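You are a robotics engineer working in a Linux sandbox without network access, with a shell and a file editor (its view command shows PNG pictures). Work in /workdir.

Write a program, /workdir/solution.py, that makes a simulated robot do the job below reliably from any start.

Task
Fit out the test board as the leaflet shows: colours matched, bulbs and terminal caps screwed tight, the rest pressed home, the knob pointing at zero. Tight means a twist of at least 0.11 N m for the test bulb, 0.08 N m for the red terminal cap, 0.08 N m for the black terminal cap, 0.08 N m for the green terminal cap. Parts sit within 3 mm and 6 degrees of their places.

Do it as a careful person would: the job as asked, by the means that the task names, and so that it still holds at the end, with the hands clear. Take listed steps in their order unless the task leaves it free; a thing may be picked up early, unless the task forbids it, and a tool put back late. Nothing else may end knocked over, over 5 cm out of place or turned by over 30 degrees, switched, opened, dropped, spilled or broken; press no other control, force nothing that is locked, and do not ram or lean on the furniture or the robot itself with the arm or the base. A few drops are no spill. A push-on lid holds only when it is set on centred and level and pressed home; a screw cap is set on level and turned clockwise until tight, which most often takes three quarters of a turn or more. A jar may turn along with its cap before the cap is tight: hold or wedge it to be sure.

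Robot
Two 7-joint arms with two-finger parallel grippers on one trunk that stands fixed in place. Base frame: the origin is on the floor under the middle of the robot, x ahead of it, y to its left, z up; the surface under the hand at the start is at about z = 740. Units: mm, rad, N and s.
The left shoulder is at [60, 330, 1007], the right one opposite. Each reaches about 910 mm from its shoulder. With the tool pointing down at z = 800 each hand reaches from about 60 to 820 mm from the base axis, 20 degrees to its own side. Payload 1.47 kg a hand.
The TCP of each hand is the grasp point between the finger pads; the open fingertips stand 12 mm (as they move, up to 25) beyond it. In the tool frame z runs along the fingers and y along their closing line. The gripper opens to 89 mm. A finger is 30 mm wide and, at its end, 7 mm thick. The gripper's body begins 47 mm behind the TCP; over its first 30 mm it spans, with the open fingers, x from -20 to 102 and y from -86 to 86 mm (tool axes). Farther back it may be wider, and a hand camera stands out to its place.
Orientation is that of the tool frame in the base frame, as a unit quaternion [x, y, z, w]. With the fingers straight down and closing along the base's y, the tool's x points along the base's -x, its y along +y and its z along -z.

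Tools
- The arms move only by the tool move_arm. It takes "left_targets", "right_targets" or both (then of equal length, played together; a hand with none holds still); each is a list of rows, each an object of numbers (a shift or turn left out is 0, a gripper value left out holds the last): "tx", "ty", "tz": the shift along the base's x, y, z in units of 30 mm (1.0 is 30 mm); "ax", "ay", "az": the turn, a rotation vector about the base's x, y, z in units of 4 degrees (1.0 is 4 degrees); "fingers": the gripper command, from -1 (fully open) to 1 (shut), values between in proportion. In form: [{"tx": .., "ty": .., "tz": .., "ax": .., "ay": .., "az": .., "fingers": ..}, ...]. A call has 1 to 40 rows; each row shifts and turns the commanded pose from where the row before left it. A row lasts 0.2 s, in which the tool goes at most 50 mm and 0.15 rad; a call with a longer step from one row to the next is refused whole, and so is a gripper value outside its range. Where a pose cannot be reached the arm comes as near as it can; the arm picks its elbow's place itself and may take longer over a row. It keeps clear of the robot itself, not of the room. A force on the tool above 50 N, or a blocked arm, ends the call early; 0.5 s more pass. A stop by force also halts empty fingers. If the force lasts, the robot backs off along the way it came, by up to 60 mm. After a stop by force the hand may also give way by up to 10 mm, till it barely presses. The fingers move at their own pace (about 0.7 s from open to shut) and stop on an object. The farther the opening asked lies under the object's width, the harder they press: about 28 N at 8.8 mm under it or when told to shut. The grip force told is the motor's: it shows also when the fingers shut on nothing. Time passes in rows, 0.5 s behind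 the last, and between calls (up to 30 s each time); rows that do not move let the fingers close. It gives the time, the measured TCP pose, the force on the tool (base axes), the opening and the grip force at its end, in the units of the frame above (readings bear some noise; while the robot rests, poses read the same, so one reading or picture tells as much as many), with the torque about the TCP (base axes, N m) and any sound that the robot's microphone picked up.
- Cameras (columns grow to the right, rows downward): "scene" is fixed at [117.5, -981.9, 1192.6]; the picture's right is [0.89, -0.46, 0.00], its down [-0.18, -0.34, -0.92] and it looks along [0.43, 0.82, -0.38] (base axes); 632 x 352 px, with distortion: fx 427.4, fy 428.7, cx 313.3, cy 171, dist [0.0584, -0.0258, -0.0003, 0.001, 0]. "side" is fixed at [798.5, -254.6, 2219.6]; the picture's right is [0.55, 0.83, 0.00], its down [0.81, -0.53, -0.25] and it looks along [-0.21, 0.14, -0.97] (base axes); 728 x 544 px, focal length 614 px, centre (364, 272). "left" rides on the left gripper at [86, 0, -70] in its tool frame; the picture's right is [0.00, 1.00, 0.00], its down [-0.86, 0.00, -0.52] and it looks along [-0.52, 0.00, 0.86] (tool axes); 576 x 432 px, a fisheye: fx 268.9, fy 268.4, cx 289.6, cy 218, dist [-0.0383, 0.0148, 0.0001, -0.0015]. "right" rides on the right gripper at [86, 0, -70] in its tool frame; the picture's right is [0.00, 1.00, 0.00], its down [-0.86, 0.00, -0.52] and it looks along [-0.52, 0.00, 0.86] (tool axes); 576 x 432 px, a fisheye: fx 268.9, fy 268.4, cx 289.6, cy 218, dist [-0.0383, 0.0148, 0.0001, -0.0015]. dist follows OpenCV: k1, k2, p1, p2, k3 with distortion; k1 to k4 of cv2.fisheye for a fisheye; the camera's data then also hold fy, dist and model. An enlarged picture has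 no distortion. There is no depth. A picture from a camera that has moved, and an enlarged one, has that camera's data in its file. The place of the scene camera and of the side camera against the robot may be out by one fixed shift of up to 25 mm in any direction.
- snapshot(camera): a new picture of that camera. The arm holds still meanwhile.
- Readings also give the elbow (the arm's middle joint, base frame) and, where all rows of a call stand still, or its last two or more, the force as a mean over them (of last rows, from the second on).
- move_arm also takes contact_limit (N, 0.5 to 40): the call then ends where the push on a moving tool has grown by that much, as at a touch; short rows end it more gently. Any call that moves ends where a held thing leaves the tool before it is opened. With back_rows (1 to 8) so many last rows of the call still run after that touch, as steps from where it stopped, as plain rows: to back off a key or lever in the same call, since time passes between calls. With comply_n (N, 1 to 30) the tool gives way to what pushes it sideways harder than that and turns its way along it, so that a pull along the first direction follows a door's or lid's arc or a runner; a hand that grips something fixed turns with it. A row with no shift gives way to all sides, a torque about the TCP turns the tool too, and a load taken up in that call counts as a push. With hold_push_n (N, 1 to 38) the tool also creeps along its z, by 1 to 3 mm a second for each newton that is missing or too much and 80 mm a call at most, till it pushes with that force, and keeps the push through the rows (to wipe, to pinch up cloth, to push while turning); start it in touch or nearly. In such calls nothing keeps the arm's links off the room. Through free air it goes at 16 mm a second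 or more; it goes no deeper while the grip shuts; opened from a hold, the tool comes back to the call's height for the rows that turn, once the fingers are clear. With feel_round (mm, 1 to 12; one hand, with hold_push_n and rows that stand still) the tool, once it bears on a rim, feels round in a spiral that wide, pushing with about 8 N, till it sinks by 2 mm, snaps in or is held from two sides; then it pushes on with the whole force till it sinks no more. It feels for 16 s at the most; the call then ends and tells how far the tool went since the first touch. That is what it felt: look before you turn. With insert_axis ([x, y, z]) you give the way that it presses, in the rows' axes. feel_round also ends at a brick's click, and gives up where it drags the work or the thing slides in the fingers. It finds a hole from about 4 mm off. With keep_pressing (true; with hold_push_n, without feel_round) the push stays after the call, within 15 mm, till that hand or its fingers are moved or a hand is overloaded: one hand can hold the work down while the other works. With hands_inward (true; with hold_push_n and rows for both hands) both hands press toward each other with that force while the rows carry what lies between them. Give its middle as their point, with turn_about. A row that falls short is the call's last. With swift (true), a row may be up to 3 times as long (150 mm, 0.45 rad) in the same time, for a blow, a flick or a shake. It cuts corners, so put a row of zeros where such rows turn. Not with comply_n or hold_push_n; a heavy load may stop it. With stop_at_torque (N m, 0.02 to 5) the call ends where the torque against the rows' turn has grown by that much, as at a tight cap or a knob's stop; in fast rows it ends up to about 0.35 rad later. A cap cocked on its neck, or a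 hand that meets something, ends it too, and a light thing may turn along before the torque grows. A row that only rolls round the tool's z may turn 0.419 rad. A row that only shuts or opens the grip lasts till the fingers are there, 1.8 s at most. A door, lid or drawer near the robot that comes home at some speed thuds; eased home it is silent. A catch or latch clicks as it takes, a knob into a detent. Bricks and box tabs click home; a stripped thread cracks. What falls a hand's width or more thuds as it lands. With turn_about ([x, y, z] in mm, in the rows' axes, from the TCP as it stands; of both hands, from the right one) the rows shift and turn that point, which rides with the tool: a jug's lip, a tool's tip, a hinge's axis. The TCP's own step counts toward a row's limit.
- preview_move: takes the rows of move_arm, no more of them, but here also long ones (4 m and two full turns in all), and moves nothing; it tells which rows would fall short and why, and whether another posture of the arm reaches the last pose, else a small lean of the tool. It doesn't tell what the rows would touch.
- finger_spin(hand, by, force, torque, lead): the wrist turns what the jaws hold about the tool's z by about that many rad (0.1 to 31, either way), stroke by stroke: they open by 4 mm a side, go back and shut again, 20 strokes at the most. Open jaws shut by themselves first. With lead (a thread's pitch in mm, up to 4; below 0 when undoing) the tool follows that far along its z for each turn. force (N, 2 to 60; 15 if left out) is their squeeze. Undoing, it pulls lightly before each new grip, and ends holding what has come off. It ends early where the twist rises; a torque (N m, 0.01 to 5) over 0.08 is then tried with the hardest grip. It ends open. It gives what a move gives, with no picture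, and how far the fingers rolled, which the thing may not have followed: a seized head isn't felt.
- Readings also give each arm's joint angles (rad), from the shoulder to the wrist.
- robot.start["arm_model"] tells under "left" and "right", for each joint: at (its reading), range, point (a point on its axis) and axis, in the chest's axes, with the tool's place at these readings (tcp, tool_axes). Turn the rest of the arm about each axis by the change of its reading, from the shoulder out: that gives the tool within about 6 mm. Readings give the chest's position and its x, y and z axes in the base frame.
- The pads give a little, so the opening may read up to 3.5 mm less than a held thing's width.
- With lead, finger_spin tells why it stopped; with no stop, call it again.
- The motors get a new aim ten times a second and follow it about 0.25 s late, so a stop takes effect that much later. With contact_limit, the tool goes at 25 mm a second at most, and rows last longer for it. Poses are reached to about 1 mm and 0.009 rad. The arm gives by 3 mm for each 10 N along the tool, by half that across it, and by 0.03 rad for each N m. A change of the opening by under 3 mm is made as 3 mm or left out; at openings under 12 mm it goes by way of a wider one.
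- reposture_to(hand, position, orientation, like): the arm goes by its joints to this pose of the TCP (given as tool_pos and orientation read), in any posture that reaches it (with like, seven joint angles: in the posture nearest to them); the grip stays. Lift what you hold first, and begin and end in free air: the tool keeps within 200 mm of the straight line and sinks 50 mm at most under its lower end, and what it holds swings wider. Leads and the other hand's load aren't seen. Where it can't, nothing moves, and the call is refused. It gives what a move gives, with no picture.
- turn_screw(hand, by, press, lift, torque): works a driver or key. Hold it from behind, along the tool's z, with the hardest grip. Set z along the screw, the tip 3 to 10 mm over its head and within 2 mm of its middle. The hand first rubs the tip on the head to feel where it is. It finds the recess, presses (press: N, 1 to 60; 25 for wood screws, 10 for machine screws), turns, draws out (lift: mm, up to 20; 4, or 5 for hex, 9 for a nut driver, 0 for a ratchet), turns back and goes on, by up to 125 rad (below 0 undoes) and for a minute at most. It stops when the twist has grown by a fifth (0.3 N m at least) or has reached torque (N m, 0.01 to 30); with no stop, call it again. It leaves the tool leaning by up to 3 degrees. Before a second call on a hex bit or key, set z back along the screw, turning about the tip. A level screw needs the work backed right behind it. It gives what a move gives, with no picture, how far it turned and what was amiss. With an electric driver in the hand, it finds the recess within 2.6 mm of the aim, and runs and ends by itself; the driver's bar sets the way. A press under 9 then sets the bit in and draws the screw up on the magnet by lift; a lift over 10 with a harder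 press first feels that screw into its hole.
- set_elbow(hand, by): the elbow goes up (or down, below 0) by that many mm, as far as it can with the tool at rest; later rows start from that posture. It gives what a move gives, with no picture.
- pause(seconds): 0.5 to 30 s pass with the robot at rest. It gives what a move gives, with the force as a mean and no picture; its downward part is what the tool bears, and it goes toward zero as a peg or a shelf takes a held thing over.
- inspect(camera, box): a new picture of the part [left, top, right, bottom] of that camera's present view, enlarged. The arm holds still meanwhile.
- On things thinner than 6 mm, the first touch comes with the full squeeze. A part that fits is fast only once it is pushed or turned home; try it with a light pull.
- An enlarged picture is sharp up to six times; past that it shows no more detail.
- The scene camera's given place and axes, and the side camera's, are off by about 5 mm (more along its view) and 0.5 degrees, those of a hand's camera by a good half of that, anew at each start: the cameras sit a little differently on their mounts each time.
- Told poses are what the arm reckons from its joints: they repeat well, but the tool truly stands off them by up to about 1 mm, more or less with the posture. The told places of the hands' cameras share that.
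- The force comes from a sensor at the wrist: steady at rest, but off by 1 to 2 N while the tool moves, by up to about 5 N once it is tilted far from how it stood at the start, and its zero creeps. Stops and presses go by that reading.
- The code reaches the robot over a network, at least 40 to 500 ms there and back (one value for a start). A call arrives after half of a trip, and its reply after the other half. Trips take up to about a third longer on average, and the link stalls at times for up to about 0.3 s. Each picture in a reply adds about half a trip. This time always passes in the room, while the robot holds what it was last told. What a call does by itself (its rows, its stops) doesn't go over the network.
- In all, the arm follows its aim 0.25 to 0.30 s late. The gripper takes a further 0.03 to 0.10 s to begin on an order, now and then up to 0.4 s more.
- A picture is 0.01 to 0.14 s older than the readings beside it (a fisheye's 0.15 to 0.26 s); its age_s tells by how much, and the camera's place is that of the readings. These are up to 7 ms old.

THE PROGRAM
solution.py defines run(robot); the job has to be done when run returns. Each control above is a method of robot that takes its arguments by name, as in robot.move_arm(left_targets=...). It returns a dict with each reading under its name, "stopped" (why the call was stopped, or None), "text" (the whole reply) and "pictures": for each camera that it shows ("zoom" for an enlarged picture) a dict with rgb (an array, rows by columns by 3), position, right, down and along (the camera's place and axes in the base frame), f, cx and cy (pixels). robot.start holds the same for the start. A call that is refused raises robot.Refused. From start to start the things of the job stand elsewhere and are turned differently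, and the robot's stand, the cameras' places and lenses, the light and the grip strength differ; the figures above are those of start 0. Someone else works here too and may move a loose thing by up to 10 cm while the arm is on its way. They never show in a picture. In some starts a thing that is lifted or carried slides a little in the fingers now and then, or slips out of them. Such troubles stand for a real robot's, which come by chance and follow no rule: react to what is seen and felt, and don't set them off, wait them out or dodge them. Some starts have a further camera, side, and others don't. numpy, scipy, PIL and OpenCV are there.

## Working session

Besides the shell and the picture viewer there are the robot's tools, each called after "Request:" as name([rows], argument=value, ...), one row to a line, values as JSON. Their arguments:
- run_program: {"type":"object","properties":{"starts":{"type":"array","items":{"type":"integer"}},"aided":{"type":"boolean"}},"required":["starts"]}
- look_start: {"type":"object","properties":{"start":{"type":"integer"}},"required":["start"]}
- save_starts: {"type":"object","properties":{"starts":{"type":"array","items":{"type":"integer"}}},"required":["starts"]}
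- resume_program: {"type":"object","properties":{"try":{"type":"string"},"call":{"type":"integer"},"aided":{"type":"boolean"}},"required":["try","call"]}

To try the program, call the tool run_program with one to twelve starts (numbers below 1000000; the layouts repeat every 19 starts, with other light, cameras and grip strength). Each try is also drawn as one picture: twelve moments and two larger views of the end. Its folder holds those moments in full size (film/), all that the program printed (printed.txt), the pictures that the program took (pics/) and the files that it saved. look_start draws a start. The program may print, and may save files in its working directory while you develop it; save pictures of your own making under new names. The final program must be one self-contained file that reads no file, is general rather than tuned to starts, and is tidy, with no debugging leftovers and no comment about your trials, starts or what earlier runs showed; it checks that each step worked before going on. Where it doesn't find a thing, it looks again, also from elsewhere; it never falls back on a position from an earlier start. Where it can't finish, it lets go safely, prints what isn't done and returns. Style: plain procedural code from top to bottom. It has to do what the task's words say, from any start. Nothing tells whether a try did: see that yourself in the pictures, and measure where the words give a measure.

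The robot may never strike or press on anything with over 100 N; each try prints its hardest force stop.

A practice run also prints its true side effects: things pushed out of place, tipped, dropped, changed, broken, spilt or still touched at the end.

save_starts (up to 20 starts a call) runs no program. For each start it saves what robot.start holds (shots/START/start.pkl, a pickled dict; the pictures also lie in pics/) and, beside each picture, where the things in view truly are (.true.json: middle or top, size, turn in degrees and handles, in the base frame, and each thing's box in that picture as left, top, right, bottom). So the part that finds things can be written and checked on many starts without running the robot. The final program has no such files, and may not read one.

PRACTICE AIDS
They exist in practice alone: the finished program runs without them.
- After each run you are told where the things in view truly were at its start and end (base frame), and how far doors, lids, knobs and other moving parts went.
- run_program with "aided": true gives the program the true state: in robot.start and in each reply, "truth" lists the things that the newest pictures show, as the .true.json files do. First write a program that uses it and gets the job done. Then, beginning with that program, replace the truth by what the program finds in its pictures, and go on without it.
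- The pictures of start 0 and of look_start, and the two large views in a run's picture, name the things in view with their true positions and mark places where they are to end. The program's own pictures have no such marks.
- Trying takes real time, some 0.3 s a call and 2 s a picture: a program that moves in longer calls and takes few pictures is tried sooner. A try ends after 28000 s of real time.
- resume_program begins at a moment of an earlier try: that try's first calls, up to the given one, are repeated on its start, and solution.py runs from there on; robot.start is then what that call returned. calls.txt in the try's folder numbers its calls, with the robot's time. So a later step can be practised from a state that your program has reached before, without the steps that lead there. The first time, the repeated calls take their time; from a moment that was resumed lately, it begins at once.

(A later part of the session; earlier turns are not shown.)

```bash
cd /workdir && for k in lens bulb "terminal"; do echo == $k; python3 dev/st.py runs/016_start* $k | cut -c1-150; done; grep -h "pointer off" runs/016_start*/log.txt
```

```text
== lens
20@721 r 9.4:-0 6.4:0 4.1:-0 1.6:1 1.5:3 1.5:8 T0.5 0.4:5 0.2:10 0.1:15 -1.0:19* S(-0.2,0.1,-0.4;0,0)
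20@750 r 9.0:0 7.2:0 4.3:0 2.4:0 1.3:4 1.2:9 T0.6 0.4:5 0.3:10 0.1:16 -0.1:21 -1.1:25* S(-0.3,0.2,-0.5;0,0)
23@739 r 8.9:0 8.0:3 7.2:7 FELT(1.1,0.7,0.4)* T0.8 S(-0.1,-0.0,-0.4;0,0)
23@760 r 9.0:0 7.2:2 6.7:6 2.3:1 1.2:6 1.1:6 T2.0 1.8:5 1.7:10 1.6:16 1.5:20 1.4:24 0.3:28* S(-0.1,0.5,-0.4;0,0)
25@619 r 9.4:0 6.2:0 3.3:0 2.0:1 1.9:7 T1.4 1.2:6 -0.1:11* S(0.2,-0.3,0.5;0,0)
25@659 l 9.1:0 7.5:2 2.6:1 1.2:2 1.1:7 T1.2 1.1:4 1.0:9 0.8:14 0.7:18 -0.1:21* S(-0.3,0.4,0.6;0,0)
26@737 l 8.1:0 7.1:2 2.8:1 1.2:3 1.2:7 T1.6 1.5:4 1.4:9 1.2:14 0.4:17* S(-0.6,-0.0,-0.4;0,0)
28@872 r 8.8:-0 7.6:3 2.2:0 1.7:5 1.5:8 T1.2 1.1:5 0.9:10 0.8:16 0.7:20 0.6:26 -0.3:28* S(-0.4,-0.3,0.7;0,-0)
28@902 r 9.3:-0 6.3:0 4.2:-0 1.9:0 1.6:6 T1.4 1.2:5 1.1:11 0.9:16 0.6:22 -0.5:26* S(-0.3,-0.2,0.3;0,-0)
29@663 l 9.8:0 7.5:2 2.7:0 1.6:2 1.5:6 T2.2 2.1:4 2.0:9 1.8:14 1.6:18 0.4:20* S(-0.7,-0.3,2.7;0,1)
29@694 r 9.6:-0 7.5:3 4.0:1 1.2:3 1.1:10 T1.6 1.4:7 1.2:14 0.3:18* S(1.1,0.2,-0.0;0,-0)
31@1238 r 9.5:0 7.3:3 2.7:1 1.1:3 1.0:8 T1.2 1.3:5 1.1:10 -0.1:14* S(-0.2,-0.3,0.7;0,0)
31@1266 r 9.1:0 7.7:4 2.8:0 1.3:4 1.2:8 T1.2 0.0:4 -0.1:11 -0.1:14 -0.2:21 -0.2:28* S(-0.6,-0.1,0.3;0,0)
33@894 r 8.7:0 5.5:0 3.3:0 1.6:3 1.6:9 T1.6 1.4:5 1.3:11 1.2:17 1.1:22 0.0:26* S(-0.4,0.1,0.2;0,0)
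33@923 r 8.4:-0 6.3:-0 4.3:-1 1.7:2 1.6:6 1.6:7 T1.7 1.5:6 1.3:12 1.2:18 0.0:22* S(-0.2,-0.4,-0.1;0,0)
== bulb
20@200 l 21.8:0 19.0:0 16.1:0 14.1:-0 11.8:-0 11.8:2 11.8:7 spin18.3 spin0.17! T0.2 S(0.0,0.1,0.8;0,0)
20@259 r 21.6:-0 18.1:-0 16.3:-0 13.2:-0 11.2:-0 11.2:4 11.2:6 spin18.5 spin0.01! T-1.1 S(-0.0,0.1,0.7;0,0)
23@195 l 22.5:0 19.1:0 17.4:0 14.3:0 12.1:0 12.1:3 12.1:7 slid(-2.0,0.3,0.5;-2) spin18.1! T0.2 S(-0.1,-0.0,0.9;0,0)
23@250 l 21.3:0 18.8:0 16.6:0 13.5:0 11.7:0 11.7:5 11.7:6 spin17.7! T0.3 S(-0.2,-0.2,1.1;0,0)
25@169 l 21.1:-0 18.7:-0 15.9:0 13.7:-0 11.4:2 11.4:6 spin18.1! T0.3 S(-0.2,-0.2,0.9;1,-0)
25@206 r 21.6:0 18.6:0 16.4:0 13.9:0 11.8:3 11.8:6 slid(-2.2,0.0,0.2;-2) spin17.9! T0.3 S(-0.0,-0.3,0.4;1,-0)
26@164 l 21.1:0 19.0:0 16.7:0 15.6:2 11.7:2 11.7:9 spin17.7! T0.5 S(-0.2,-0.1,0.6;0,-0)
28@174 l 22.4:0 20.4:0 17.1:0 14.9:-0 12.3:-0 11.3:2 11.3:7 spin17.8! T0.1 S(-0.1,-0.0,1.0;0,-0)
28@212 r 21.3:-1 18.8:-0 16.6:-0 13.9:0 12.4:2 12.4:6 spin18.6 spin0.19! T0.1 S(0.2,0.0,1.3;0,0)
29@166 l 22.1:-0 18.9:0 16.8:-0 15.3:4 11.5:-0 11.5:4 11.5:8 spin18.5 spin0.01! T0.7 S(0.0,-0.1,1.2;1,0)
29@218 r slid(-1.5,1.9,0.4;-1) 21.7:0 18.7:0 16.7:-0 14.5:-0 12.3:2 12.3:5 12.3:7 spin17.9! T0.5 S(-0.1,0.0,0.7;1,0)
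31@494 l slid(5.9,-0.7,-0.8;6) 21.7:-0 19.8:-1 17.9:2 14.0:2 13.7:6 slid(-1.8,-0.1,1.4;-2) spin18.1! T1.7 S(0.1,0.2,1.7;1,0)
31@558 l 21.9:-0 18.8:-1 16.7:-0 16.6:2 11.9:3 11.9:8 spin18.5 spin0.01! T2.1 FAIL
33@199 r 21.7:0 18.7:0 16.6:-0 13.4:0 11.9:1 11.9:4 11.9:6 spin18.5 spin0.01! T0.5 S(0.0,-0.0,1.0;0,-0)
33@254 r 21.8:-0 19.8:-0 16.8:-0 14.3:0 12.4:-0 12.4:4 12.4:6 slid(-2.5,0.3,0.4;-2) spin17.7! T0.3 S(0.1,-0.1,0.7;1,0)
== terminal
20@780 r 12.1:0 8.7:-0 6.8:-0 4.3:0 3.2:2 3.2:8 spin18.2! T-0.8 S(-0.1,0.1,-1.1;1,0)
20@806 r 11.9:-0 9.5:-0 7.8:-0 4.7:-0 3.2:1 3.2:6 spin18.8! T-0.8 S(0.1,-0.1,0.2;0,0)
20@832 r 12.3:-0 9.3:-0 7.2:-0 4.7:0 3.2:2 3.2:8 spin18.3! T-0.8 S(0.1,-0.1,0.0;1,0)
23@791 r 12.0:0 9.7:-0 7.2:0 4.9:-0 3.6:3 3.5:7 spin18.1! T0.5 S(0.8,0.4,0.3;2,-0)
23@817 r 12.6:-0 9.4:-0 7.2:-0 4.3:-0 3.3:1 3.3:8 spin18.3! T0.4 S(0.7,0.2,1.1;1,-0)
23@853 r 12.3:-0 9.4:0 7.4:0 3.3:-2 3.3:2 3.2:9 spin18.3! T0.4 S(0.7,0.3,0.3;1,0)
25@688 l 11.8:0 11.4:3 6.3:0 3.3:-1 3.3:4 3.3:5 3.3:8 spin17.9! T-0.0 S(0.3,-0.2,1.0;1,0)
25@766 r 11.8:0 9.7:0 6.9:-0 4.0:0 3.2:2 3.0:10 spin18.6 spin0.03! T-0.1 S(0.0,-0.5,0.0;1,0)
25@793 r 12.0:-0 9.0:0 7.1:-0 4.7:-0 3.6:6 spin17.9! T-0.2 S(-0.1,-0.4,0.2;1,-0)
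26@765 l 11.6:-0 11.6:4 6.4:-1 3.5:-1 3.5:4 3.4:5 3.4:9 spin18.2! T0.2 S(-0.1,0.1,-0.0;0,-0)
26@793 r 12.0:-0 9.0:0 7.0:0 3.4:-1 3.3:2 3.3:7 spin18.2! T-0.0 S(-0.3,0.3,0.6;1,0)
26@819 r 12.2:0 12.2:6 FELT(-1.4,-0.2,3.0) spin18.1! T0.1 S(-0.3,0.1,0.6;1,-0)
28@931 r 11.9:0 9.6:0 7.1:-0 5.1:0 3.8:5 3.7:4 3.7:9 spin18.3! T-0.2 S(-0.4,-0.2,0.6;1,-0)
28@958 r 11.7:-0 11.2:4 7.1:-0 3.1:-2 3.1:2 3.0:9 spin18.3! T-0.3 S(-0.5,0.3,0.4;0,1)
28@984 r 12.7:-0 10.0:-0 8.1:-0 4.7:-0 3.3:3 3.3:6 spin18.5 spin0.19! T-0.3 S(-0.1,0.0,0.8;1,1)
29@735 l slid(-1.2,0.2,2.2;2) 12.0:-0 11.9:3 12.0:8 FELT(-1.8,0.1,2.5) spin18.5! T0.3 S(-0.3,-0.4,0.0;1,-0)
29@770 l 11.9:2 11.9:6 FELT(-1.6,0.4,3.0) spin18.1! T0.3 S(-0.2,-0.4,-0.1;1,0)
29@793 r 12.1:-0 11.6:3 6.9:-0 3.5:0 3.5:6 spin18.3! T0.0 S(-0.6,0.2,1.4;0,-0)
31@1295 r slid(-1.7,0.7,1.4;1) 12.1:0 10.9:2 10.9:8 FELT(-2.0,-1.3,1.9) spin18.1! T-0.3 S(-1.2,-0.0,-0.2;1,0)
31@1319 r 12.0:0 11.1:1 11.1:5 11.1:7 FELT(-1.5,-0.3,2.1) spin18.5 spin0.01! T-0.1 S(-0.6,0.7,-0.8;1,-0)
31@1345 r 11.5:-1 11.1:4 6.7:-1 3.4:0 3.4:4 3.4:6 spin18.1! T-0.1 S(-1.3,0.2,-0.4;1,-0)
33@952 r 11.7:1 9.4:0 7.2:-0 3.7:-2 3.7:5 3.7:5 spin18.1 spin0.34! T0.1 S(-0.0,-0.1,0.4;1,0)
33@979 r 12.0:0 9.5:0 7.2:0 3.7:0 3.0:3 3.0:11 spin17.9! T-0.1 S(0.1,0.4,0.1;1,-0)
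33@1005 r 11.9:0 9.7:0 6.5:0 4.4:1 3.3:6 spin18.3 spin0.17! T-0.0 S(0.1,-0.2,-0.2;1,-0)
[699 1431]   pointer off -2.46
[729 1433]   pointer off -0.73
[611 1217]   pointer off -1.07
[864 1859]   pointer off 0.00
[653 1369]   pointer off 1.28
[1204 2636]   pointer off -11.38
[1211 2649]   pointer off -9.89
[1218 2661]   pointer off -8.31
[1225 2673]   pointer off -6.79
[886 1654]   pointer off -1.72
```

```bash
cd /workdir && wc -l dev/src/*.py && cat dev/src/a_base.py dev/src/b_shapes.py
```

```text
  168 dev/src/a_base.py
  167 dev/src/b_shapes.py
  262 dev/src/c_motion.py
   95 dev/src/d_views.py
  233 dev/src/e_scene.py
  145 dev/src/f_fit.py
  184 dev/src/g_find.py
  232 dev/src/h_plan.py
  440 dev/src/i_work.py
 1926 total
"""Fits out the test board: fuses, bulbs, capacitors, links, knob, lenses, terminal caps.

The hand cameras survey the table and are trued up on the holes of the board. A part that stands
upright is taken from above. A part that lies is picked up by one hand and passed to the other,
which takes it along its axis. What is out of reach for that is first laid down somewhere better.
Lengths are in mm, poses are 4 x 4 matrices in the base frame.
"""
import re
from functools import lru_cache
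from itertools import islice, product
from types import SimpleNamespace

import cv2
import numpy as np
from scipy.optimize import least_squares, linear_sum_assignment
from scipy.spatial import ConvexHull
from scipy.spatial.distance import cdist
from scipy.spatial.transform import Rotation

HANDS = ("left", "right")
OTHER = {"left": "right", "right": "left"}
SIDE = {"left": 1, "right": -1}
X, Y, Z = np.eye(3)
OPEN = 89.0

world = SimpleNamespace()  # the robot, its last readings and all that is known of the table


class Setback(Exception):
    """A step did not work out; its part has to be looked for and tried again."""


# ---------------------------------------------------------------- poses

def unit(v):
    v = np.asarray(v, float)
    return v / np.maximum(np.linalg.norm(v, axis=-1, keepdims=True), 1e-9)


def heading(degrees):
    return np.array([np.cos(np.radians(degrees)), np.sin(np.radians(degrees)), 0.0])


def pose(rotation=np.eye(3), position=(0, 0, 0)):
    result = np.eye(4)
    result[:3, :3], result[:3, 3] = rotation, position
    return result


def shift(vector):
    return pose(position=vector)


def turn(axis, degrees):
    return pose(Rotation.from_rotvec(np.radians(degrees) * np.asarray(axis, float)).as_matrix())


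def frame(x, z, position=(0, 0, 0)):
    """The pose with this z axis whose x axis is nearest to the given one."""
    z = unit(z)
    y = unit(np.cross(z, x))
    return pose(np.column_stack([np.cross(y, z), y, z]), position)


def inverse(a):
    return pose(a[:3, :3].T, -a[:3, :3].T @ a[:3, 3])


def apply(a, points):
    return np.asarray(points, float) @ a[:3, :3].T + a[:3, 3]


def twist(a, b):
    """The rotation vector that turns pose a into pose b."""
    return Rotation.from_matrix(b[:3, :3] @ a[:3, :3].T).as_rotvec()


def apart(a, b):
    """Distance in mm and angle in degrees between two poses."""
    return np.linalg.norm(a[:3, 3] - b[:3, 3]), np.degrees(np.linalg.norm(twist(a, b)))


def close(a, b, distance, degrees):
    return bool(np.less(apart(a, b), (distance, degrees)).all())


# ---------------------------------------------------------------- the arms

SHOULDER = {"left": np.array([60.0, 330, 1007]), "right": np.array([60.0, -330, 1007])}
UPPER_ARM = np.array([52.5, 0, 293])
FOREARM = np.array([-77.5, 0, 342.5])
WRIST = np.array([-76.0, 0, 247])
JOINT_RANGE = np.array([[-2.95, 2.95], [-1.92, 1.95], [-2.95, 2.95], [0.2, 2.9],
                        [-2.95, 2.95], [-1.55, 3.0], [-2.95, 2.95]])
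FLANGE_TO_TOOL = np.diag([-1.0, -1, 1])


def rotations(axis, angles):
    angles = np.asarray(angles, float)
    result = np.zeros(angles.shape + (3, 3))
    i, j = (axis + 1) % 3, (axis + 2) % 3
    result[..., axis, axis] = 1
    result[..., i, i] = result[..., j, j] = np.cos(angles)
    result[..., j, i], result[..., i, j] = np.sin(angles), -np.sin(angles)
    return result


def elbow_and_wrist(hand, q):
    sign = -SIDE[hand]
    upper = rotations(2, sign * q[..., 0]) @ rotations(1, q[..., 1]) @ rotations(2, sign * q[..., 2])
    elbow = SHOULDER[hand] + upper @ UPPER_ARM
    return elbow, elbow + upper @ rotations(1, q[..., 3]) @ FOREARM


def tool_at(hand, q):
    links = [rotations(1, angle) if k % 2 else rotations(2, -SIDE[hand] * angle) for k, angle in enumerate(q)]
    link6 = np.linalg.multi_dot(links[:6])
    return pose(link6 @ links[6] @ FLANGE_TO_TOOL, elbow_and_wrist(hand, q)[1] + link6 @ WRIST)


def wrap(angle):
    return (angle + np.pi) % (2 * np.pi) - np.pi


def postures(hand, goal):
    """All joint angles that reach a tool pose, sampled along the last joint."""
    sign = -SIDE[hand]
    q7 = np.arange(-2.8, 2.8, 0.025)
    link6 = goal[:3, :3] @ FLANGE_TO_TOOL @ rotations(2, -sign * q7)
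    reach = goal[:3, 3] - link6 @ WRIST - SHOULDER[hand]
    upper, fore = np.linalg.norm(UPPER_ARM), np.linalg.norm(FOREARM)
    cosine = ((reach ** 2).sum(1) - upper ** 2 - fore ** 2) / (2 * upper * fore)
    q4 = np.arccos(np.clip(cosine, -1, 1)) + np.arctan2(*UPPER_ARM[::2]) - np.arctan2(*FOREARM[::2])
    in4 = rotations(1, -q4) @ UPPER_ARM + FOREARM
    in6 = np.einsum("nji,nj->ni", link6, reach)
    sine = -in6[:, 1] / in4[:, 0]
    possible = (np.abs(cosine) < 0.98) & (np.abs(sine) < 1)
    q7, q4, in4, in6, sine, link6 = (a[possible] for a in (q7, q4, in4, in6, sine, link6))
    found = []
    for q5 in (np.arcsin(sine), wrap(np.pi - np.arcsin(sine))):
        q6 = wrap(np.arctan2(in4[:, 0] * np.cos(q5), in4[:, 2]) - np.arctan2(in6[:, 0], in6[:, 2]))
        link3 = link6 @ rotations(1, -q6) @ rotations(2, -q5) @ rotations(1, -q4)
        for way in (1, -1):
            q1 = np.arctan2(way * link3[:, 1, 2], way * link3[:, 0, 2])
            q2 = way * np.arccos(np.clip(link3[:, 2, 2], -1, 1))
            q3 = np.arctan2(way * link3[:, 2, 1], -way * link3[:, 2, 0])
            found.append(np.column_stack([sign * q1, q2, sign * q3, q4, sign * q5, q6, q7]))
    q = np.vstack(found)
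    return q[((q > JOINT_RANGE[:, 0]) & (q < JOINT_RANGE[:, 1])).all(1)]


def strain(q):
    """How awkward a posture is: twisted links, a wound-up or straight wrist, a stretched arm."""
    return (0.6 * q[..., 2] ** 2 + 0.3 * q[..., 4] ** 2 + 4 * np.maximum(np.abs(q[..., 6]) - 2.3, 0) ** 2
            + 3 * np.maximum(0.9 - q[..., 3], 0) ** 2)


def posture(hand, goal, near=None):
    """The easiest joint angles, with the elbow up, that reach a tool pose; None if there are none."""
    if np.linalg.norm(apply(goal, -WRIST[2] * Z) - SHOULDER[hand]) > 725:
        return None
    q = postures(hand, goal)
    if near is not None:
        q = q[np.abs(q[:, 6] - near[6]) < 1.5]
    if not len(q):
        return None
    cost = strain(q) - elbow_and_wrist(hand, q)[0][:, 2] / 150
    return q[cost.argmin()] if strain(q[cost.argmin()]) < 2.2 else None


# ---------------------------------------------------------------- shapes, made of convex solids

def solid(points, colour=None):
    """The convex hull of the points, with its planes and its edges and the two faces at each."""
    points = np.asarray(points, float)
    hull = ConvexHull(points)
    ends, faces = [], []
    for face, (corners, neighbours) in enumerate(zip(hull.simplices, hull.neighbors)):
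        for k, neighbour in enumerate(neighbours):
            normals = hull.equations[[face, neighbour], :3]
            if face < neighbour and normals[0] @ normals[1] < 0.9999:
                ends.append(points[np.delete(corners, k)])
                faces.append(normals)
    return SimpleNamespace(points=points[hull.vertices], planes=np.unique(hull.equations.round(4), axis=0),
                           triangles=points[hull.simplices], ends=np.array(ends), faces=np.array(faces),
                           colour=colour)


def box(x, y, z):
    return np.array(list(product(x, y, z)), float)


def lathe(profile, y=0.0, sides=24):
    """Points of a round body about an axis along z; the profile lists radius and height."""
    return np.array([r * heading(360 * k / sides) + [0, y, z] for r, z in profile for k in range(sides)])


def surface(solids, spacing):
    """Points all over the solids, about that far apart."""
    points = []
    for a, b, c in np.vstack([s.triangles for s in solids]):
        count = int(max(np.linalg.norm(b - a), np.linalg.norm(c - a), np.linalg.norm(c - b)) / spacing) + 2
        i, j = np.triu_indices(count)
        points.append(a + np.outer(i, b - c) / (count - 1) + np.outer(j, c - a) / (count - 1))
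    points = np.vstack(points)
    return points[np.unique((points / spacing).round(), axis=0, return_index=True)[1]]


def tip(width):
    """How far the fingertips stand beyond the TCP at this opening."""
    return np.sqrt(55 ** 2 - (width / 2 - 9) ** 2) - 29.9


@lru_cache(None)
def finger_solids(width):
    inner, end = width / 2, tip(width)
    knuckle, level = 50 + 0.41 * width, -32 - 0.41 * width
    link = [(inner + 2, end - 40), (inner + 18, end - 42), (knuckle, level), (knuckle, level - 18), (15, -70)]
    finger = [box((-15, 15), (inner, inner + 7.5), (end - 40, end)),
              box((-8, 8), (inner + 7, inner + 13), (end - 42, end - 10)),
              np.array([(x, y, z) for x in (-13, 13) for y, z in link])]
    return [solid(points * [1, side, 1]) for points in finger for side in (1, -1)]


PALM = [solid(np.vstack([box((-21, 30), (-53, 53), (-47, -75)), lathe([(42, -120), (42, -160)], sides=8)])),
        solid(box((-57, -28), (-14, 14), (-78, -122))),
        solid(np.vstack([box((70, 112), (-17, 17), (-64, -100)), box((30, 40), (-17, 17), (-110, -150))]))]

PALM_POINTS = surface(PALM, 8.0)


@lru_cache(None)
def pad_points(width):
    return surface(finger_solids(width)[:4], 2.5)


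@lru_cache(None)
def hand_points(width):
    """The hand's surface in the tool frame: dense at the fingers, sparser behind them."""
    return np.vstack([pad_points(width), surface(finger_solids(width)[4:], 6.0), PALM_POINTS])


def edge_samples(solids):
    """Points about a millimetre apart on all edges, with direction, the faces beside them and their solid."""
    rows = []
    for number, body in enumerate(solids):
        for (a, b), faces in zip(body.ends, body.faces):
            length = np.linalg.norm(b - a)
            count = max(round(length), 1)
            rows += [np.r_[a + (b - a) * (k + 0.5) / count, unit(b - a), faces.ravel(), length / count, number]
                     for k in range(count)]
    rows = np.array(rows)
    return SimpleNamespace(points=rows[:, :3], along=rows[:, 3:6], faces=rows[:, 6:12].reshape(-1, 2, 3),
                           length=rows[:, 12], solid=rows[:, 13].astype(int))


# ---------------------------------------------------------------- the parts and the board
# A part's z runs up its axis from the face that meets its seat; its pins lie along its y.

def make_kind(name, family, solids, shank, hold, rim, waists, lying=90):
    """Heights on the axis: a hand that passes the part on keeps under shank, one that sets it in comes down to
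    hold, one that only moves it takes a waist. At rim above its seat it may first meet it."""
    corners = np.vstack([s.points for s in solids])
    low, high = corners.min(0), corners.max(0)
    return SimpleNamespace(name=name, family=family, solids=solids, colour=solids[0].colour, corners=corners,
                           points=surface(solids, 1.8), edges=edge_samples(solids), lying=lying,
                           shank=shank, hold=hold, rim=rim, waists=waists, round=family not in ("fuse", "link"),
                           small=high[2] < 20, bottom=low[2], top=high[2], middle=(low + high) / 2,
                           radius=np.linalg.norm(corners - (low + high) / 2, axis=1).max())


def pins(radius, length, spacing, colour):
    profile = [(0.45 * radius, -length), (radius, radius - length), (radius, 1)]
    return [solid(lathe(profile, y, 10), colour) for y in (-spacing, spacing)]


def arc(centre, radius, height, first=0, step=14):
    """The profile of a dome about a point on the axis, from that many degrees above its widest part."""
    return [(radius * np.cos(a), centre + height * np.sin(a)) for a in np.radians(np.arange(first, 90.1, step))]


def slab(x, y, z, rounding):
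    """A box about the z axis with rounded edges."""
    core = box((rounding - x, x - rounding), (rounding - y, y - rounding), (z[0] + rounding, z[1] - rounding))
    ball = lathe(arc(0, rounding, rounding, -90, 30), sides=12)
    return np.unique((core[:, None] + ball).reshape(-1, 3).round(6), axis=0)


FUSE = make_kind("fuse", "fuse",
                 [solid(slab(12, 27, (0, 9), 1.8), "white"), solid(slab(7, 21, (6, 24), 3), "white")]
                 + [solid(box((-0.75, 0.75), (y - 4, y + 4), (-12, 1)), "brass") for y in (-15, 15)],
                 shank=9, hold=11, rim=12, waists=[4.5], lying=108)
BULB = make_kind("bulb", "bulb",
                 [solid(lathe(arc(51.8, 22.7, 22.9, -42) + [(12.5, 28)]), "white"),
                  solid(lathe([(13, 23), (14, 31)]), "white"), solid(lathe([(4, 0), (13, 4.5), (13, 24)]), "metal")],
                 shank=22, hold=44, rim=21, waists=[52, 10], lying=79)
LINK = make_kind("link", "link", [solid(slab(6, 14.5, (0, 22), 3), "black")] + pins(2, 12, 9.5, "metal"),
                 shank=9, hold=4, rim=12, waists=[11, 6, 16])
CAPACITORS = [make_kind(colour + " capacitor", "capacitor",
                        [solid(lathe([(r - 0.5, 0), (r, 0.8), (r, top - 1.2), (r - 1.2, top)]), colour)]
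                        + pins(1.5, 9, 6, "brass"), shank=top - 26, hold=top - 24, rim=9, waists=[top / 2, 9, top - 9])
              for colour, r, top in (("black", 12.5, 46), ("yellow", 13.5, 50), ("blue", 15, 52), ("red", 16, 56))]
KNOB = make_kind("knob", "knob", [solid(lathe([(16, 0), (16, 17.2), (13.8, 18.8)]), "black")],
                 shank=7, hold=4, rim=10.5, waists=[9])
LENSES = [make_kind(colour + " lens", "lens", [solid(lathe([(8.5, 0)] + arc(11.2, 8.5, 5)), colour)],
                    shank=3, hold=2.5, rim=8.3, waists=[5]) for colour in ("orange", "green")]
CAPS = [make_kind(colour + " terminal cap", "cap", [solid(lathe([(9.4, 0), (9.4, 17), (8.6, 18)]), colour)],
                  shank=7, hold=5, rim=11.5, waists=[9]) for colour in ("red", "black", "green")]
KINDS = [FUSE, BULB, *CAPACITORS, LINK, KNOB, *LENSES, *CAPS]

# The board's frame lies in the middle of its face, x away from the robot.
BOARD_HEIGHT = 32.0
COLUMNS = (148, 92, 36, -20)
LINK_HOLES = {"OUT": -77.5, "IN": -58.5}

# The leaflet's steps in their order: the kind of part and its pose on the board.
STEPS = ([(FUSE, shift([72, y, 18]) @ turn(Z, 90)) for y in (-90, -145)]
         + [(BULB, shift([74, y, 6.5])) for y in (140, 60)]
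         + [(kind, shift([6, y, 14.1])) for kind, y in zip(CAPACITORS, COLUMNS)]
         + [(LINK, shift([LINK_HOLES[way], y, 16.4]) @ turn(Z, 90)) for way, y in zip(("OUT", "IN", "IN", "OUT"), COLUMNS)]
         + [(KNOB, shift([-8, -94, 4.5]))]
         + [(kind, shift([x, -156, 3])) for kind, x in zip(LENSES, (12, -26))]
         + [(kind, shift([-74, y, 10])) for kind, y in zip(CAPS, (-72, -116, -160))])

HOLES = np.array([(x, y, 16.45) for x in (-49, -68, -87) for y in COLUMNS]
                 + [(6, y + side, 14.15) for side in (-6, 6) for y in COLUMNS])

BOARD_BODIES = ([box((-114, 114), (-184, 184), (-BOARD_HEIGHT, 0)), box((50, 98), (-44, 4), (0, 12))]
                + [box((-11, 11), (183 * side, 207 * side), (-BOARD_HEIGHT, -26)) for side in (-1, 1)]
                + [box((-96, -40), (y - 9, y + 9), (0, 16)) for y in COLUMNS]
                + [box((42, 102), (y - 15, y + 15), (0, 18)) for y in (-90, -145)]
                + [lathe([(radius, 0), (radius, height)], y) + x * X for x, y, radius, height in
                   [(6, y, 17, 14) for y in COLUMNS] + [(74, y, 22, 27.5) for y in (140, 60)]
                   + [(-8, -94, 4, 15), (12, -156, 6, 11.5), (-26, -156, 6, 11.5)]
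                   + [(-74, y, r, h) for y in (-72, -116, -160) for r, h in ((11, 10), (3, 21.5))]])
```

```bash
cd /workdir && cat dev/src/c_motion.py dev/src/d_views.py
```

```text
# ---------------------------------------------------------------- keeping clear of things

CELL = 2.0
MAP_CORNER = np.array([0.0, -900])
MAP_SHAPE = (620, 900)
ROOMY = 12  # clearance for travelling
ARM_RADIUS = 70


def cells(points):
    index = ((np.asarray(points)[..., :2] - MAP_CORNER) / CELL).round().astype(int)
    return np.clip(index[..., 0], 0, MAP_SHAPE[0] - 1), np.clip(index[..., 1], 0, MAP_SHAPE[1] - 1)


def redraw(without=()):
    """Renews the map of heights from the fixtures and from the parts that are not in a hand."""
    heights = world.fixtures.copy()
    for part in world.parts:
        if part.pose is not None and not any(part is other for other in without):
            points = apply(part.pose, part.kind.points)
            np.maximum.at(heights, cells(points), points[:, 2])
    world.heights = {0: heights}


def heights(margin):
    """The map of heights with every thing grown by a margin; fingers may graze the bare table."""
    if margin not in world.heights:
        size = 2 * int(margin / CELL) + 1
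        kernel = cv2.getStructuringElement(cv2.MORPH_ELLIPSE if margin <= ROOMY else cv2.MORPH_RECT, (size, size))
        grown = cv2.dilate(world.heights[0], kernel)
        world.heights[margin] = grown + margin * ((grown > world.table + 0.5) | (margin >= ROOMY))
    return world.heights[margin]


def free(points, margin):
    return (points[:, 2] > heights(margin)[cells(points)]).all()


def outline(hand, width=None):
    """Points of a hand and of what it holds, in the tool frame."""
    points = hand_points(round(max(opening(hand), 0) if width is None else width))
    part = world.held[hand]
    return points if part is None else np.vstack([points, apply(part.grip[hand], part.kind.points[::4])])


def arm_points(hand, place, q):
    """Points along the middle of an arm, from its foot to its flange."""
    joints = [SHOULDER[hand] - 260 * Z, SHOULDER[hand], *elbow_and_wrist(hand, q), apply(place, -190 * Z)]
    return np.vstack([np.linspace(a, b, 6) for a, b in zip(joints, joints[1:])])


def fits(hand, place, q, points, margin):
    """Whether hand and arm keep off the table's things and off the arm's own foot."""
    arm, hand_in_base = arm_points(hand, place, q), apply(place, points)
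    return (free(hand_in_base, margin) and free(arm[12:], ARM_RADIUS)
            and cdist(hand_in_base[::12], arm[:12]).min() > ARM_RADIUS + 25)


def gap_between_arms(first, second):
    """Each of the two is given as the points of its hand and the points along its arm."""
    return min(cdist(first[0], second[0]).min(), cdist(first[0], second[1]).min() - ARM_RADIUS,
               cdist(first[1], second[0]).min() - ARM_RADIUS, cdist(first[1], second[1]).min() - 2 * ARM_RADIUS)


def limb(hand, place, q, points):
    return apply(place, points[::12]), arm_points(hand, place, q)


# ---------------------------------------------------------------- moving

def call(name, **arguments):
    reply = getattr(world.robot, name)(**arguments)
    if "left_tool_pos" in reply:
        world.readings = reply
    for line in re.findall(r"heard:(.*)", reply["text"]):
        world.sounds += re.findall(r"[a-z]+", line)
    record(name, arguments, reply)  #DBG
    return reply


def tool(hand):
    return pose(Rotation.from_quat(world.readings[hand + "_orientation"]).as_matrix(),
                world.readings[hand + "_tool_pos"])


def joints(hand):
    return np.array(world.readings[hand + "_joint angles"])


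def opening(hand):
    return world.readings[hand + "_width"]


def finger_command(width):
    return float(np.clip(1 - 2 * width / OPEN, -1, 1))


def set_fingers(hand, width):
    call("move_arm", **{hand + "_targets": [{"fingers": finger_command(width)}]})
    return opening(hand)


def between(start, goal, step):
    """Poses on the straight way to a goal, no more than a step or a row's turn apart."""
    distance, angle = apart(start, goal)
    swing = twist(start, goal)
    return [pose(Rotation.from_rotvec(t * swing).as_matrix() @ start[:3, :3], (1 - t) * start[:3, 3] + t * goal[:3, 3])
            for t in np.linspace(0, 1, int(max(distance / step, angle / 7)) + 2)[1:]]


def follow(hand, way, **options):
    """Moves through the poses and lets the arm settle. Returns why it was stopped, or None."""
    rows = [dict(zip(("tx", "ty", "tz", "ax", "ay", "az"),
                     np.r_[(b[:3, 3] - a[:3, 3]) / 30, np.degrees(twist(a, b)) / 4].tolist()))
            for a, b in zip([tool(hand)] + way, way)] + [{}, {}]
    for first in range(0, len(rows), 40):
        stopped = call("move_arm", **{hand + "_targets": rows[first:first + 40]}, **options)["stopped"]
        if stopped:
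            return stopped
    return None


def straight(hand, goal, step=30.0):
    return follow(hand, between(tool(hand), goal, step))


def approach(hand, goal, along, limit=5, slowly=5):
    """Goes to a pose along a direction, the last millimetres slowly, and stops at a touch.

    Returns how far short of the pose it is.
    """
    distance = (goal - tool(hand))[:3, 3] @ along
    lined_up, near = (shift(-back * along) @ goal for back in (max(distance - 15, slowly), slowly))
    way = between(tool(hand), lined_up, 5) + between(lined_up, near, 5) + between(near, goal, 1.3)
    follow(hand, way, contact_limit=limit)
    return (goal - tool(hand))[:3, 3] @ along


def swing(hand, goal, q):
    """Moves by the joints to a pose. Returns why it was stopped or refused, or None."""
    log("swing", hand, goal[:3, 3], "dq", q - joints(hand))  #DBG
    try:
        return call("reposture_to", hand=hand, position=goal[:3, 3].tolist(), like=q.tolist(),
                    orientation=Rotation.from_matrix(goal[:3, :3]).as_quat().tolist())["stopped"]
    except world.robot.Refused as refusal:
        log("refused", refusal)  #DBG
        return str(refusal)


def passable(hand, way, margin):
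    """Whether a hand can pass through these poses and postures while the other holds still.

    With no margin given, only the other arm is in question, as on the way straight up.
    """
    points, other = outline(hand), OTHER[hand]
    still = limb(other, tool(other), joints(other), outline(other))
    least_gap = min(35, gap_between_arms(limb(hand, tool(hand), joints(hand), points), still) - 3)
    return (all(margin is None or fits(hand, place, q, points, margin) for place, q in way)
            and all(gap_between_arms(limb(hand, place, q, points), still) > least_gap for place, q in way))


def can_slide(hand, start, goal, margin):
    """Whether the straight way is clear; start and goal are a pose and its posture each."""
    way = between(start[0], goal[0], 15)
    return passable(hand, list(zip(way, np.linspace(start[1], goal[1], len(way) + 1)[1:])), margin)


def can_swing(hand, start, goal):
    """Whether the even move of all joints is clear, and keeps so near the line that the arm will take it."""
    count = int((np.abs(goal[1] - start[1]) * [700, 700, 700, 600, 300, 300, 130]).max() / 20) + 3
    way = [(tool_at(hand, q), q) for q in np.linspace(start[1], goal[1], count)]
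    track = np.array([place[:3, 3] for place, _ in way])
    return (np.linalg.norm(track - np.linspace(track[0], track[-1], count), axis=1).max() < 160
            and track[:, 2].min() > track[[0, -1], 2].min() - 30 and passable(hand, way, ROOMY))


def raised(hand, stop, level):
    """A pose and its posture lifted to a level, and drawn toward the shoulder if the arm needs that."""
    place, q = stop
    inward = unit((SHOULDER[hand] - place[:3, 3]) * [1, 1, 0])
    for back in (0, 30, 70, 120) if level > place[2, 3] + 5 else ():
        lifted = shift((level - place[2, 3]) * Z + back * inward) @ place
        lifted_q = posture(hand, lifted, q)
        if lifted_q is not None:
            return lifted, lifted_q
    return stop


def detours(hand, start, goal):
    """Yields lists of stops between two others: none, one midway on the line or by the joints, one by the shoulder."""
    yield []
    q = (start[1] + goal[1]) / 2
    on_line = pose(tool_at(hand, q)[:3, :3], (start[0][:3, 3] + goal[0][:3, 3]) / 2)
    for place, near in ((on_line, q), (beside_shoulder(hand, 35), None), (beside_shoulder(hand, 0), None)):
        if posture(hand, place, near) is not None:
            yield [(place, posture(hand, place, near))]
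    yield [(tool_at(hand, q), q)]


def next_leg(hand, goal):
    """The first leg of a clear way to a goal: the pose, and the posture if it is to go by the joints.

    Short ways go straight. Others go up, across by the joints, perhaps by way of a further stop, and down.
    """
    here, ideal = (tool(hand), joints(hand)), posture(hand, tool(hand), joints(hand))
    end = goal, posture(hand, goal, here[1])
    short = (end[1] is not None and apart(here[0], goal)[1] < 30 and np.linalg.norm((goal - here[0])[:2, 3]) < 260
             and can_slide(hand, here, end, ROOMY if np.linalg.norm((goal - here[0])[:2, 3]) > 40 else 2))
    if short and (ideal is None or np.abs(ideal - here[1]).max() < 0.7 or not free(apply(here[0], outline(hand)), 40)):
        return goal, None
    end = goal, posture(hand, goal)
    ways = []
    for rise in (0, 150, 200, 250, 300) if end[1] is not None else ():
        up, over = (raised(hand, stop, world.table + rise) for stop in (here, end))
        ways += [(number, rise, up, stops + [over]) for number, stops in enumerate(detours(hand, up, over))]
    for _, _, up, stops in sorted(ways, key=lambda way: way[:2]):
        if (all(can_swing(hand, a, b) for a, b in zip([up] + stops, stops))
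                and can_slide(hand, stops[-1], end, 2) and can_slide(hand, here, up, None)):
            return stops[0] if up is here else (up[0], None)
    return (goal, None) if short else None


def travel(hand, goal, width=None):
    """Takes a hand through free air to a goal, with the other hand out of the way if need be."""
    if width is not None and abs(opening(hand) - width) > 2:
        set_fingers(hand, width)
    misses = 0
    for _ in range(8):
        leg = next_leg(hand, goal)
        if leg is None and world.held[OTHER[hand]] is None and not resting(OTHER[hand]) and goal is not REST[hand]:
            rest(OTHER[hand])
            leg = next_leg(hand, goal)
        if leg is None:
            raise Setback("there is no clear way for the " + hand + " hand")
        if straight(hand, leg[0]) if leg[1] is None else swing(hand, *leg):
            raise Setback("the " + hand + " hand was stopped on its way")
        if close(tool(hand), goal, 3, 1.5):
            return
        misses += not close(tool(hand), leg[0], 3, 1.5)
        if misses > 1:
            break
    raise Setback("the " + hand + " hand did not get there")


def beside_shoulder(hand, bearing):
    outward = heading(SIDE[hand] * bearing)
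    return frame(outward, -Z, SHOULDER[hand] + 370 * outward)


REST = {hand: beside_shoulder(hand, 35) for hand in HANDS}
RESTING_LIMB = {hand: limb(hand, REST[hand], posture(hand, REST[hand]), hand_points(round(OPEN))) for hand in HANDS}


def resting(hand):
    return apart(tool(hand), REST[hand])[0] < 20


def rest(hand):
    if not resting(hand):
        travel(hand, REST[hand])


# ---------------------------------------------------------------- pictures

def camera_pose(picture):
    return frame(picture["right"], picture["along"], picture["position"])


def photo(hand, target, radius):
    """An enlarged picture from a hand's camera of what lies within a radius round a point."""
    lens = world.robot.start["pictures"][hand]
    x, y, z = apply(inverse(tool(hand) @ world.mount[hand] @ world.mount_error[hand]), target)
    off_axis = np.arctan2(np.hypot(x, y), z)
    middle = [lens["cx"], lens["cy"]] + lens["f"] * off_axis * (1 + lens["dist"][0] * off_axis ** 2) * unit([x, y])
    half = np.clip(lens["f"] * np.arctan2(radius, np.linalg.norm([x, y, z])), 40, 150)
    middle = np.clip(middle, half, np.array(lens["rgb"].shape[1::-1]) - half)
    picture = call("inspect", camera=hand, box=[int(v) for v in np.r_[middle - half, middle + half]])["pictures"]["zoom"]
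    view = SimpleNamespace(hand=hand, rgb=picture["rgb"], f=picture["f"], told=camera_pose(picture),
                           centre=np.array([picture["cx"], picture["cy"]]),
                           hands={h: (tool(h), max(round(opening(h)), 0)) for h in HANDS})
    record_view(view)  #DBG
    return view


def eye(view):
    return view.told @ world.mount_error[view.hand]


def project(view, points):
    local = apply(inverse(eye(view)), points)
    return view.f * local[..., :2] / np.maximum(local[..., 2:], 1.0) + view.centre


def onto_level(view, pixels, level):
    """Where the rays of pixels meet a level plane."""
    camera, flat = eye(view), (np.asarray(pixels, float) - view.centre) / view.f
    rays = np.concatenate([flat, np.ones(flat.shape[:-1] + (1,))], -1) @ camera[:3, :3].T
    return camera[:3, 3] + rays * (level - camera[2, 3]) / rays[..., 2:]


def viewpoint(hand, target, direction, distance, outward, pitch):
    """The tool pose whose camera looks at a target along a direction, pitched off the tool's z."""
    place = frame(outward, direction) @ turn(Y, pitch)
    return shift(target - distance * unit(direction) - apply(place, world.mount[hand][:3, 3])) @ place


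def look(target, radius, distance, direction=-Z, hands=HANDS, yaw=0):
    """Moves a camera to look at a point, as nearly along the direction as it can, and takes a picture."""
    choices = []
    for hand, tilt, side, spin, pitch in product(hands, (0, 14, 28, 42), range(0, 360, 45), (0, -50, 50), (14, 26, 2)):
        if tilt or not side:
            along = -Z * np.cos(np.radians(tilt)) + heading(side) * np.sin(np.radians(tilt))
            outward = apply(turn(Z, yaw + spin), target - SHOULDER[hand]) * [1, 1, 0]
            cost = (np.degrees(np.arccos(np.clip(along @ unit(direction), -1, 1))) + abs(spin) / 4 + abs(pitch - 14) / 4
                    + np.linalg.norm(target - tool(hand)[:3, 3]) / 100)
            choices.append((cost, hand, along, outward, pitch))
    tried = 0
    for _, hand, along, outward, pitch in sorted(choices, key=lambda choice: choice[0]):
        place = viewpoint(hand, target, along, distance, outward, pitch)
        q = posture(hand, place)
        if q is not None and fits(hand, place, q, outline(hand, OPEN), ROOMY) and tried < 4:
            tried += 1
            try:
                travel(hand, place, OPEN)
                return photo(hand, target, radius)
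            except Setback:
                log("look failed", target)  #DBG
    return None


def survey():
    """Pictures of the whole table from above, each place from two sides; each survey from other spots."""
    views, aside = [], 45 * heading(135 * world.surveys) * bool(world.surveys)
    world.surveys += 1
    for hand in HANDS:
        rest(OTHER[hand])
        for column, y in enumerate((80, 240, 400, 560)):
            for x in (320, 550, 780)[::1 if column % 2 == 0 else -1]:
                views.append(look(aside + [x, SIDE[hand] * y, world.table], 180, 370, hands=[hand]))
    return [view for view in views if view is not None]


def begin(robot):
    """What is known before anything has been looked at: whatever stands far off may be tall."""
    world.robot, world.readings, world.sounds = robot, robot.start, []
    world.steps, world.parts, world.held = list(STEPS), [], dict.fromkeys(HANDS)
    world.to_look_at, world.failed_grasps, world.not_done, world.surveys = [], [], [], 0
    world.mount = {h: inverse(tool(h)) @ camera_pose(robot.start["pictures"][h]) for h in HANDS}
    world.mount_error = {h: np.eye(4) for h in HANDS}
    world.cast = dict.fromkeys(HANDS, (0.0, 0.0))
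    world.table = 740.0
    x = MAP_CORNER[0] + CELL * np.arange(MAP_SHAPE[0])
    profile = np.interp(x, [560, 720, 860, 862], [100, 280, 280, 900])
    world.fixtures = np.tile(world.table + profile[:, None], (1, MAP_SHAPE[1])).astype(np.float32)
    redraw()
```

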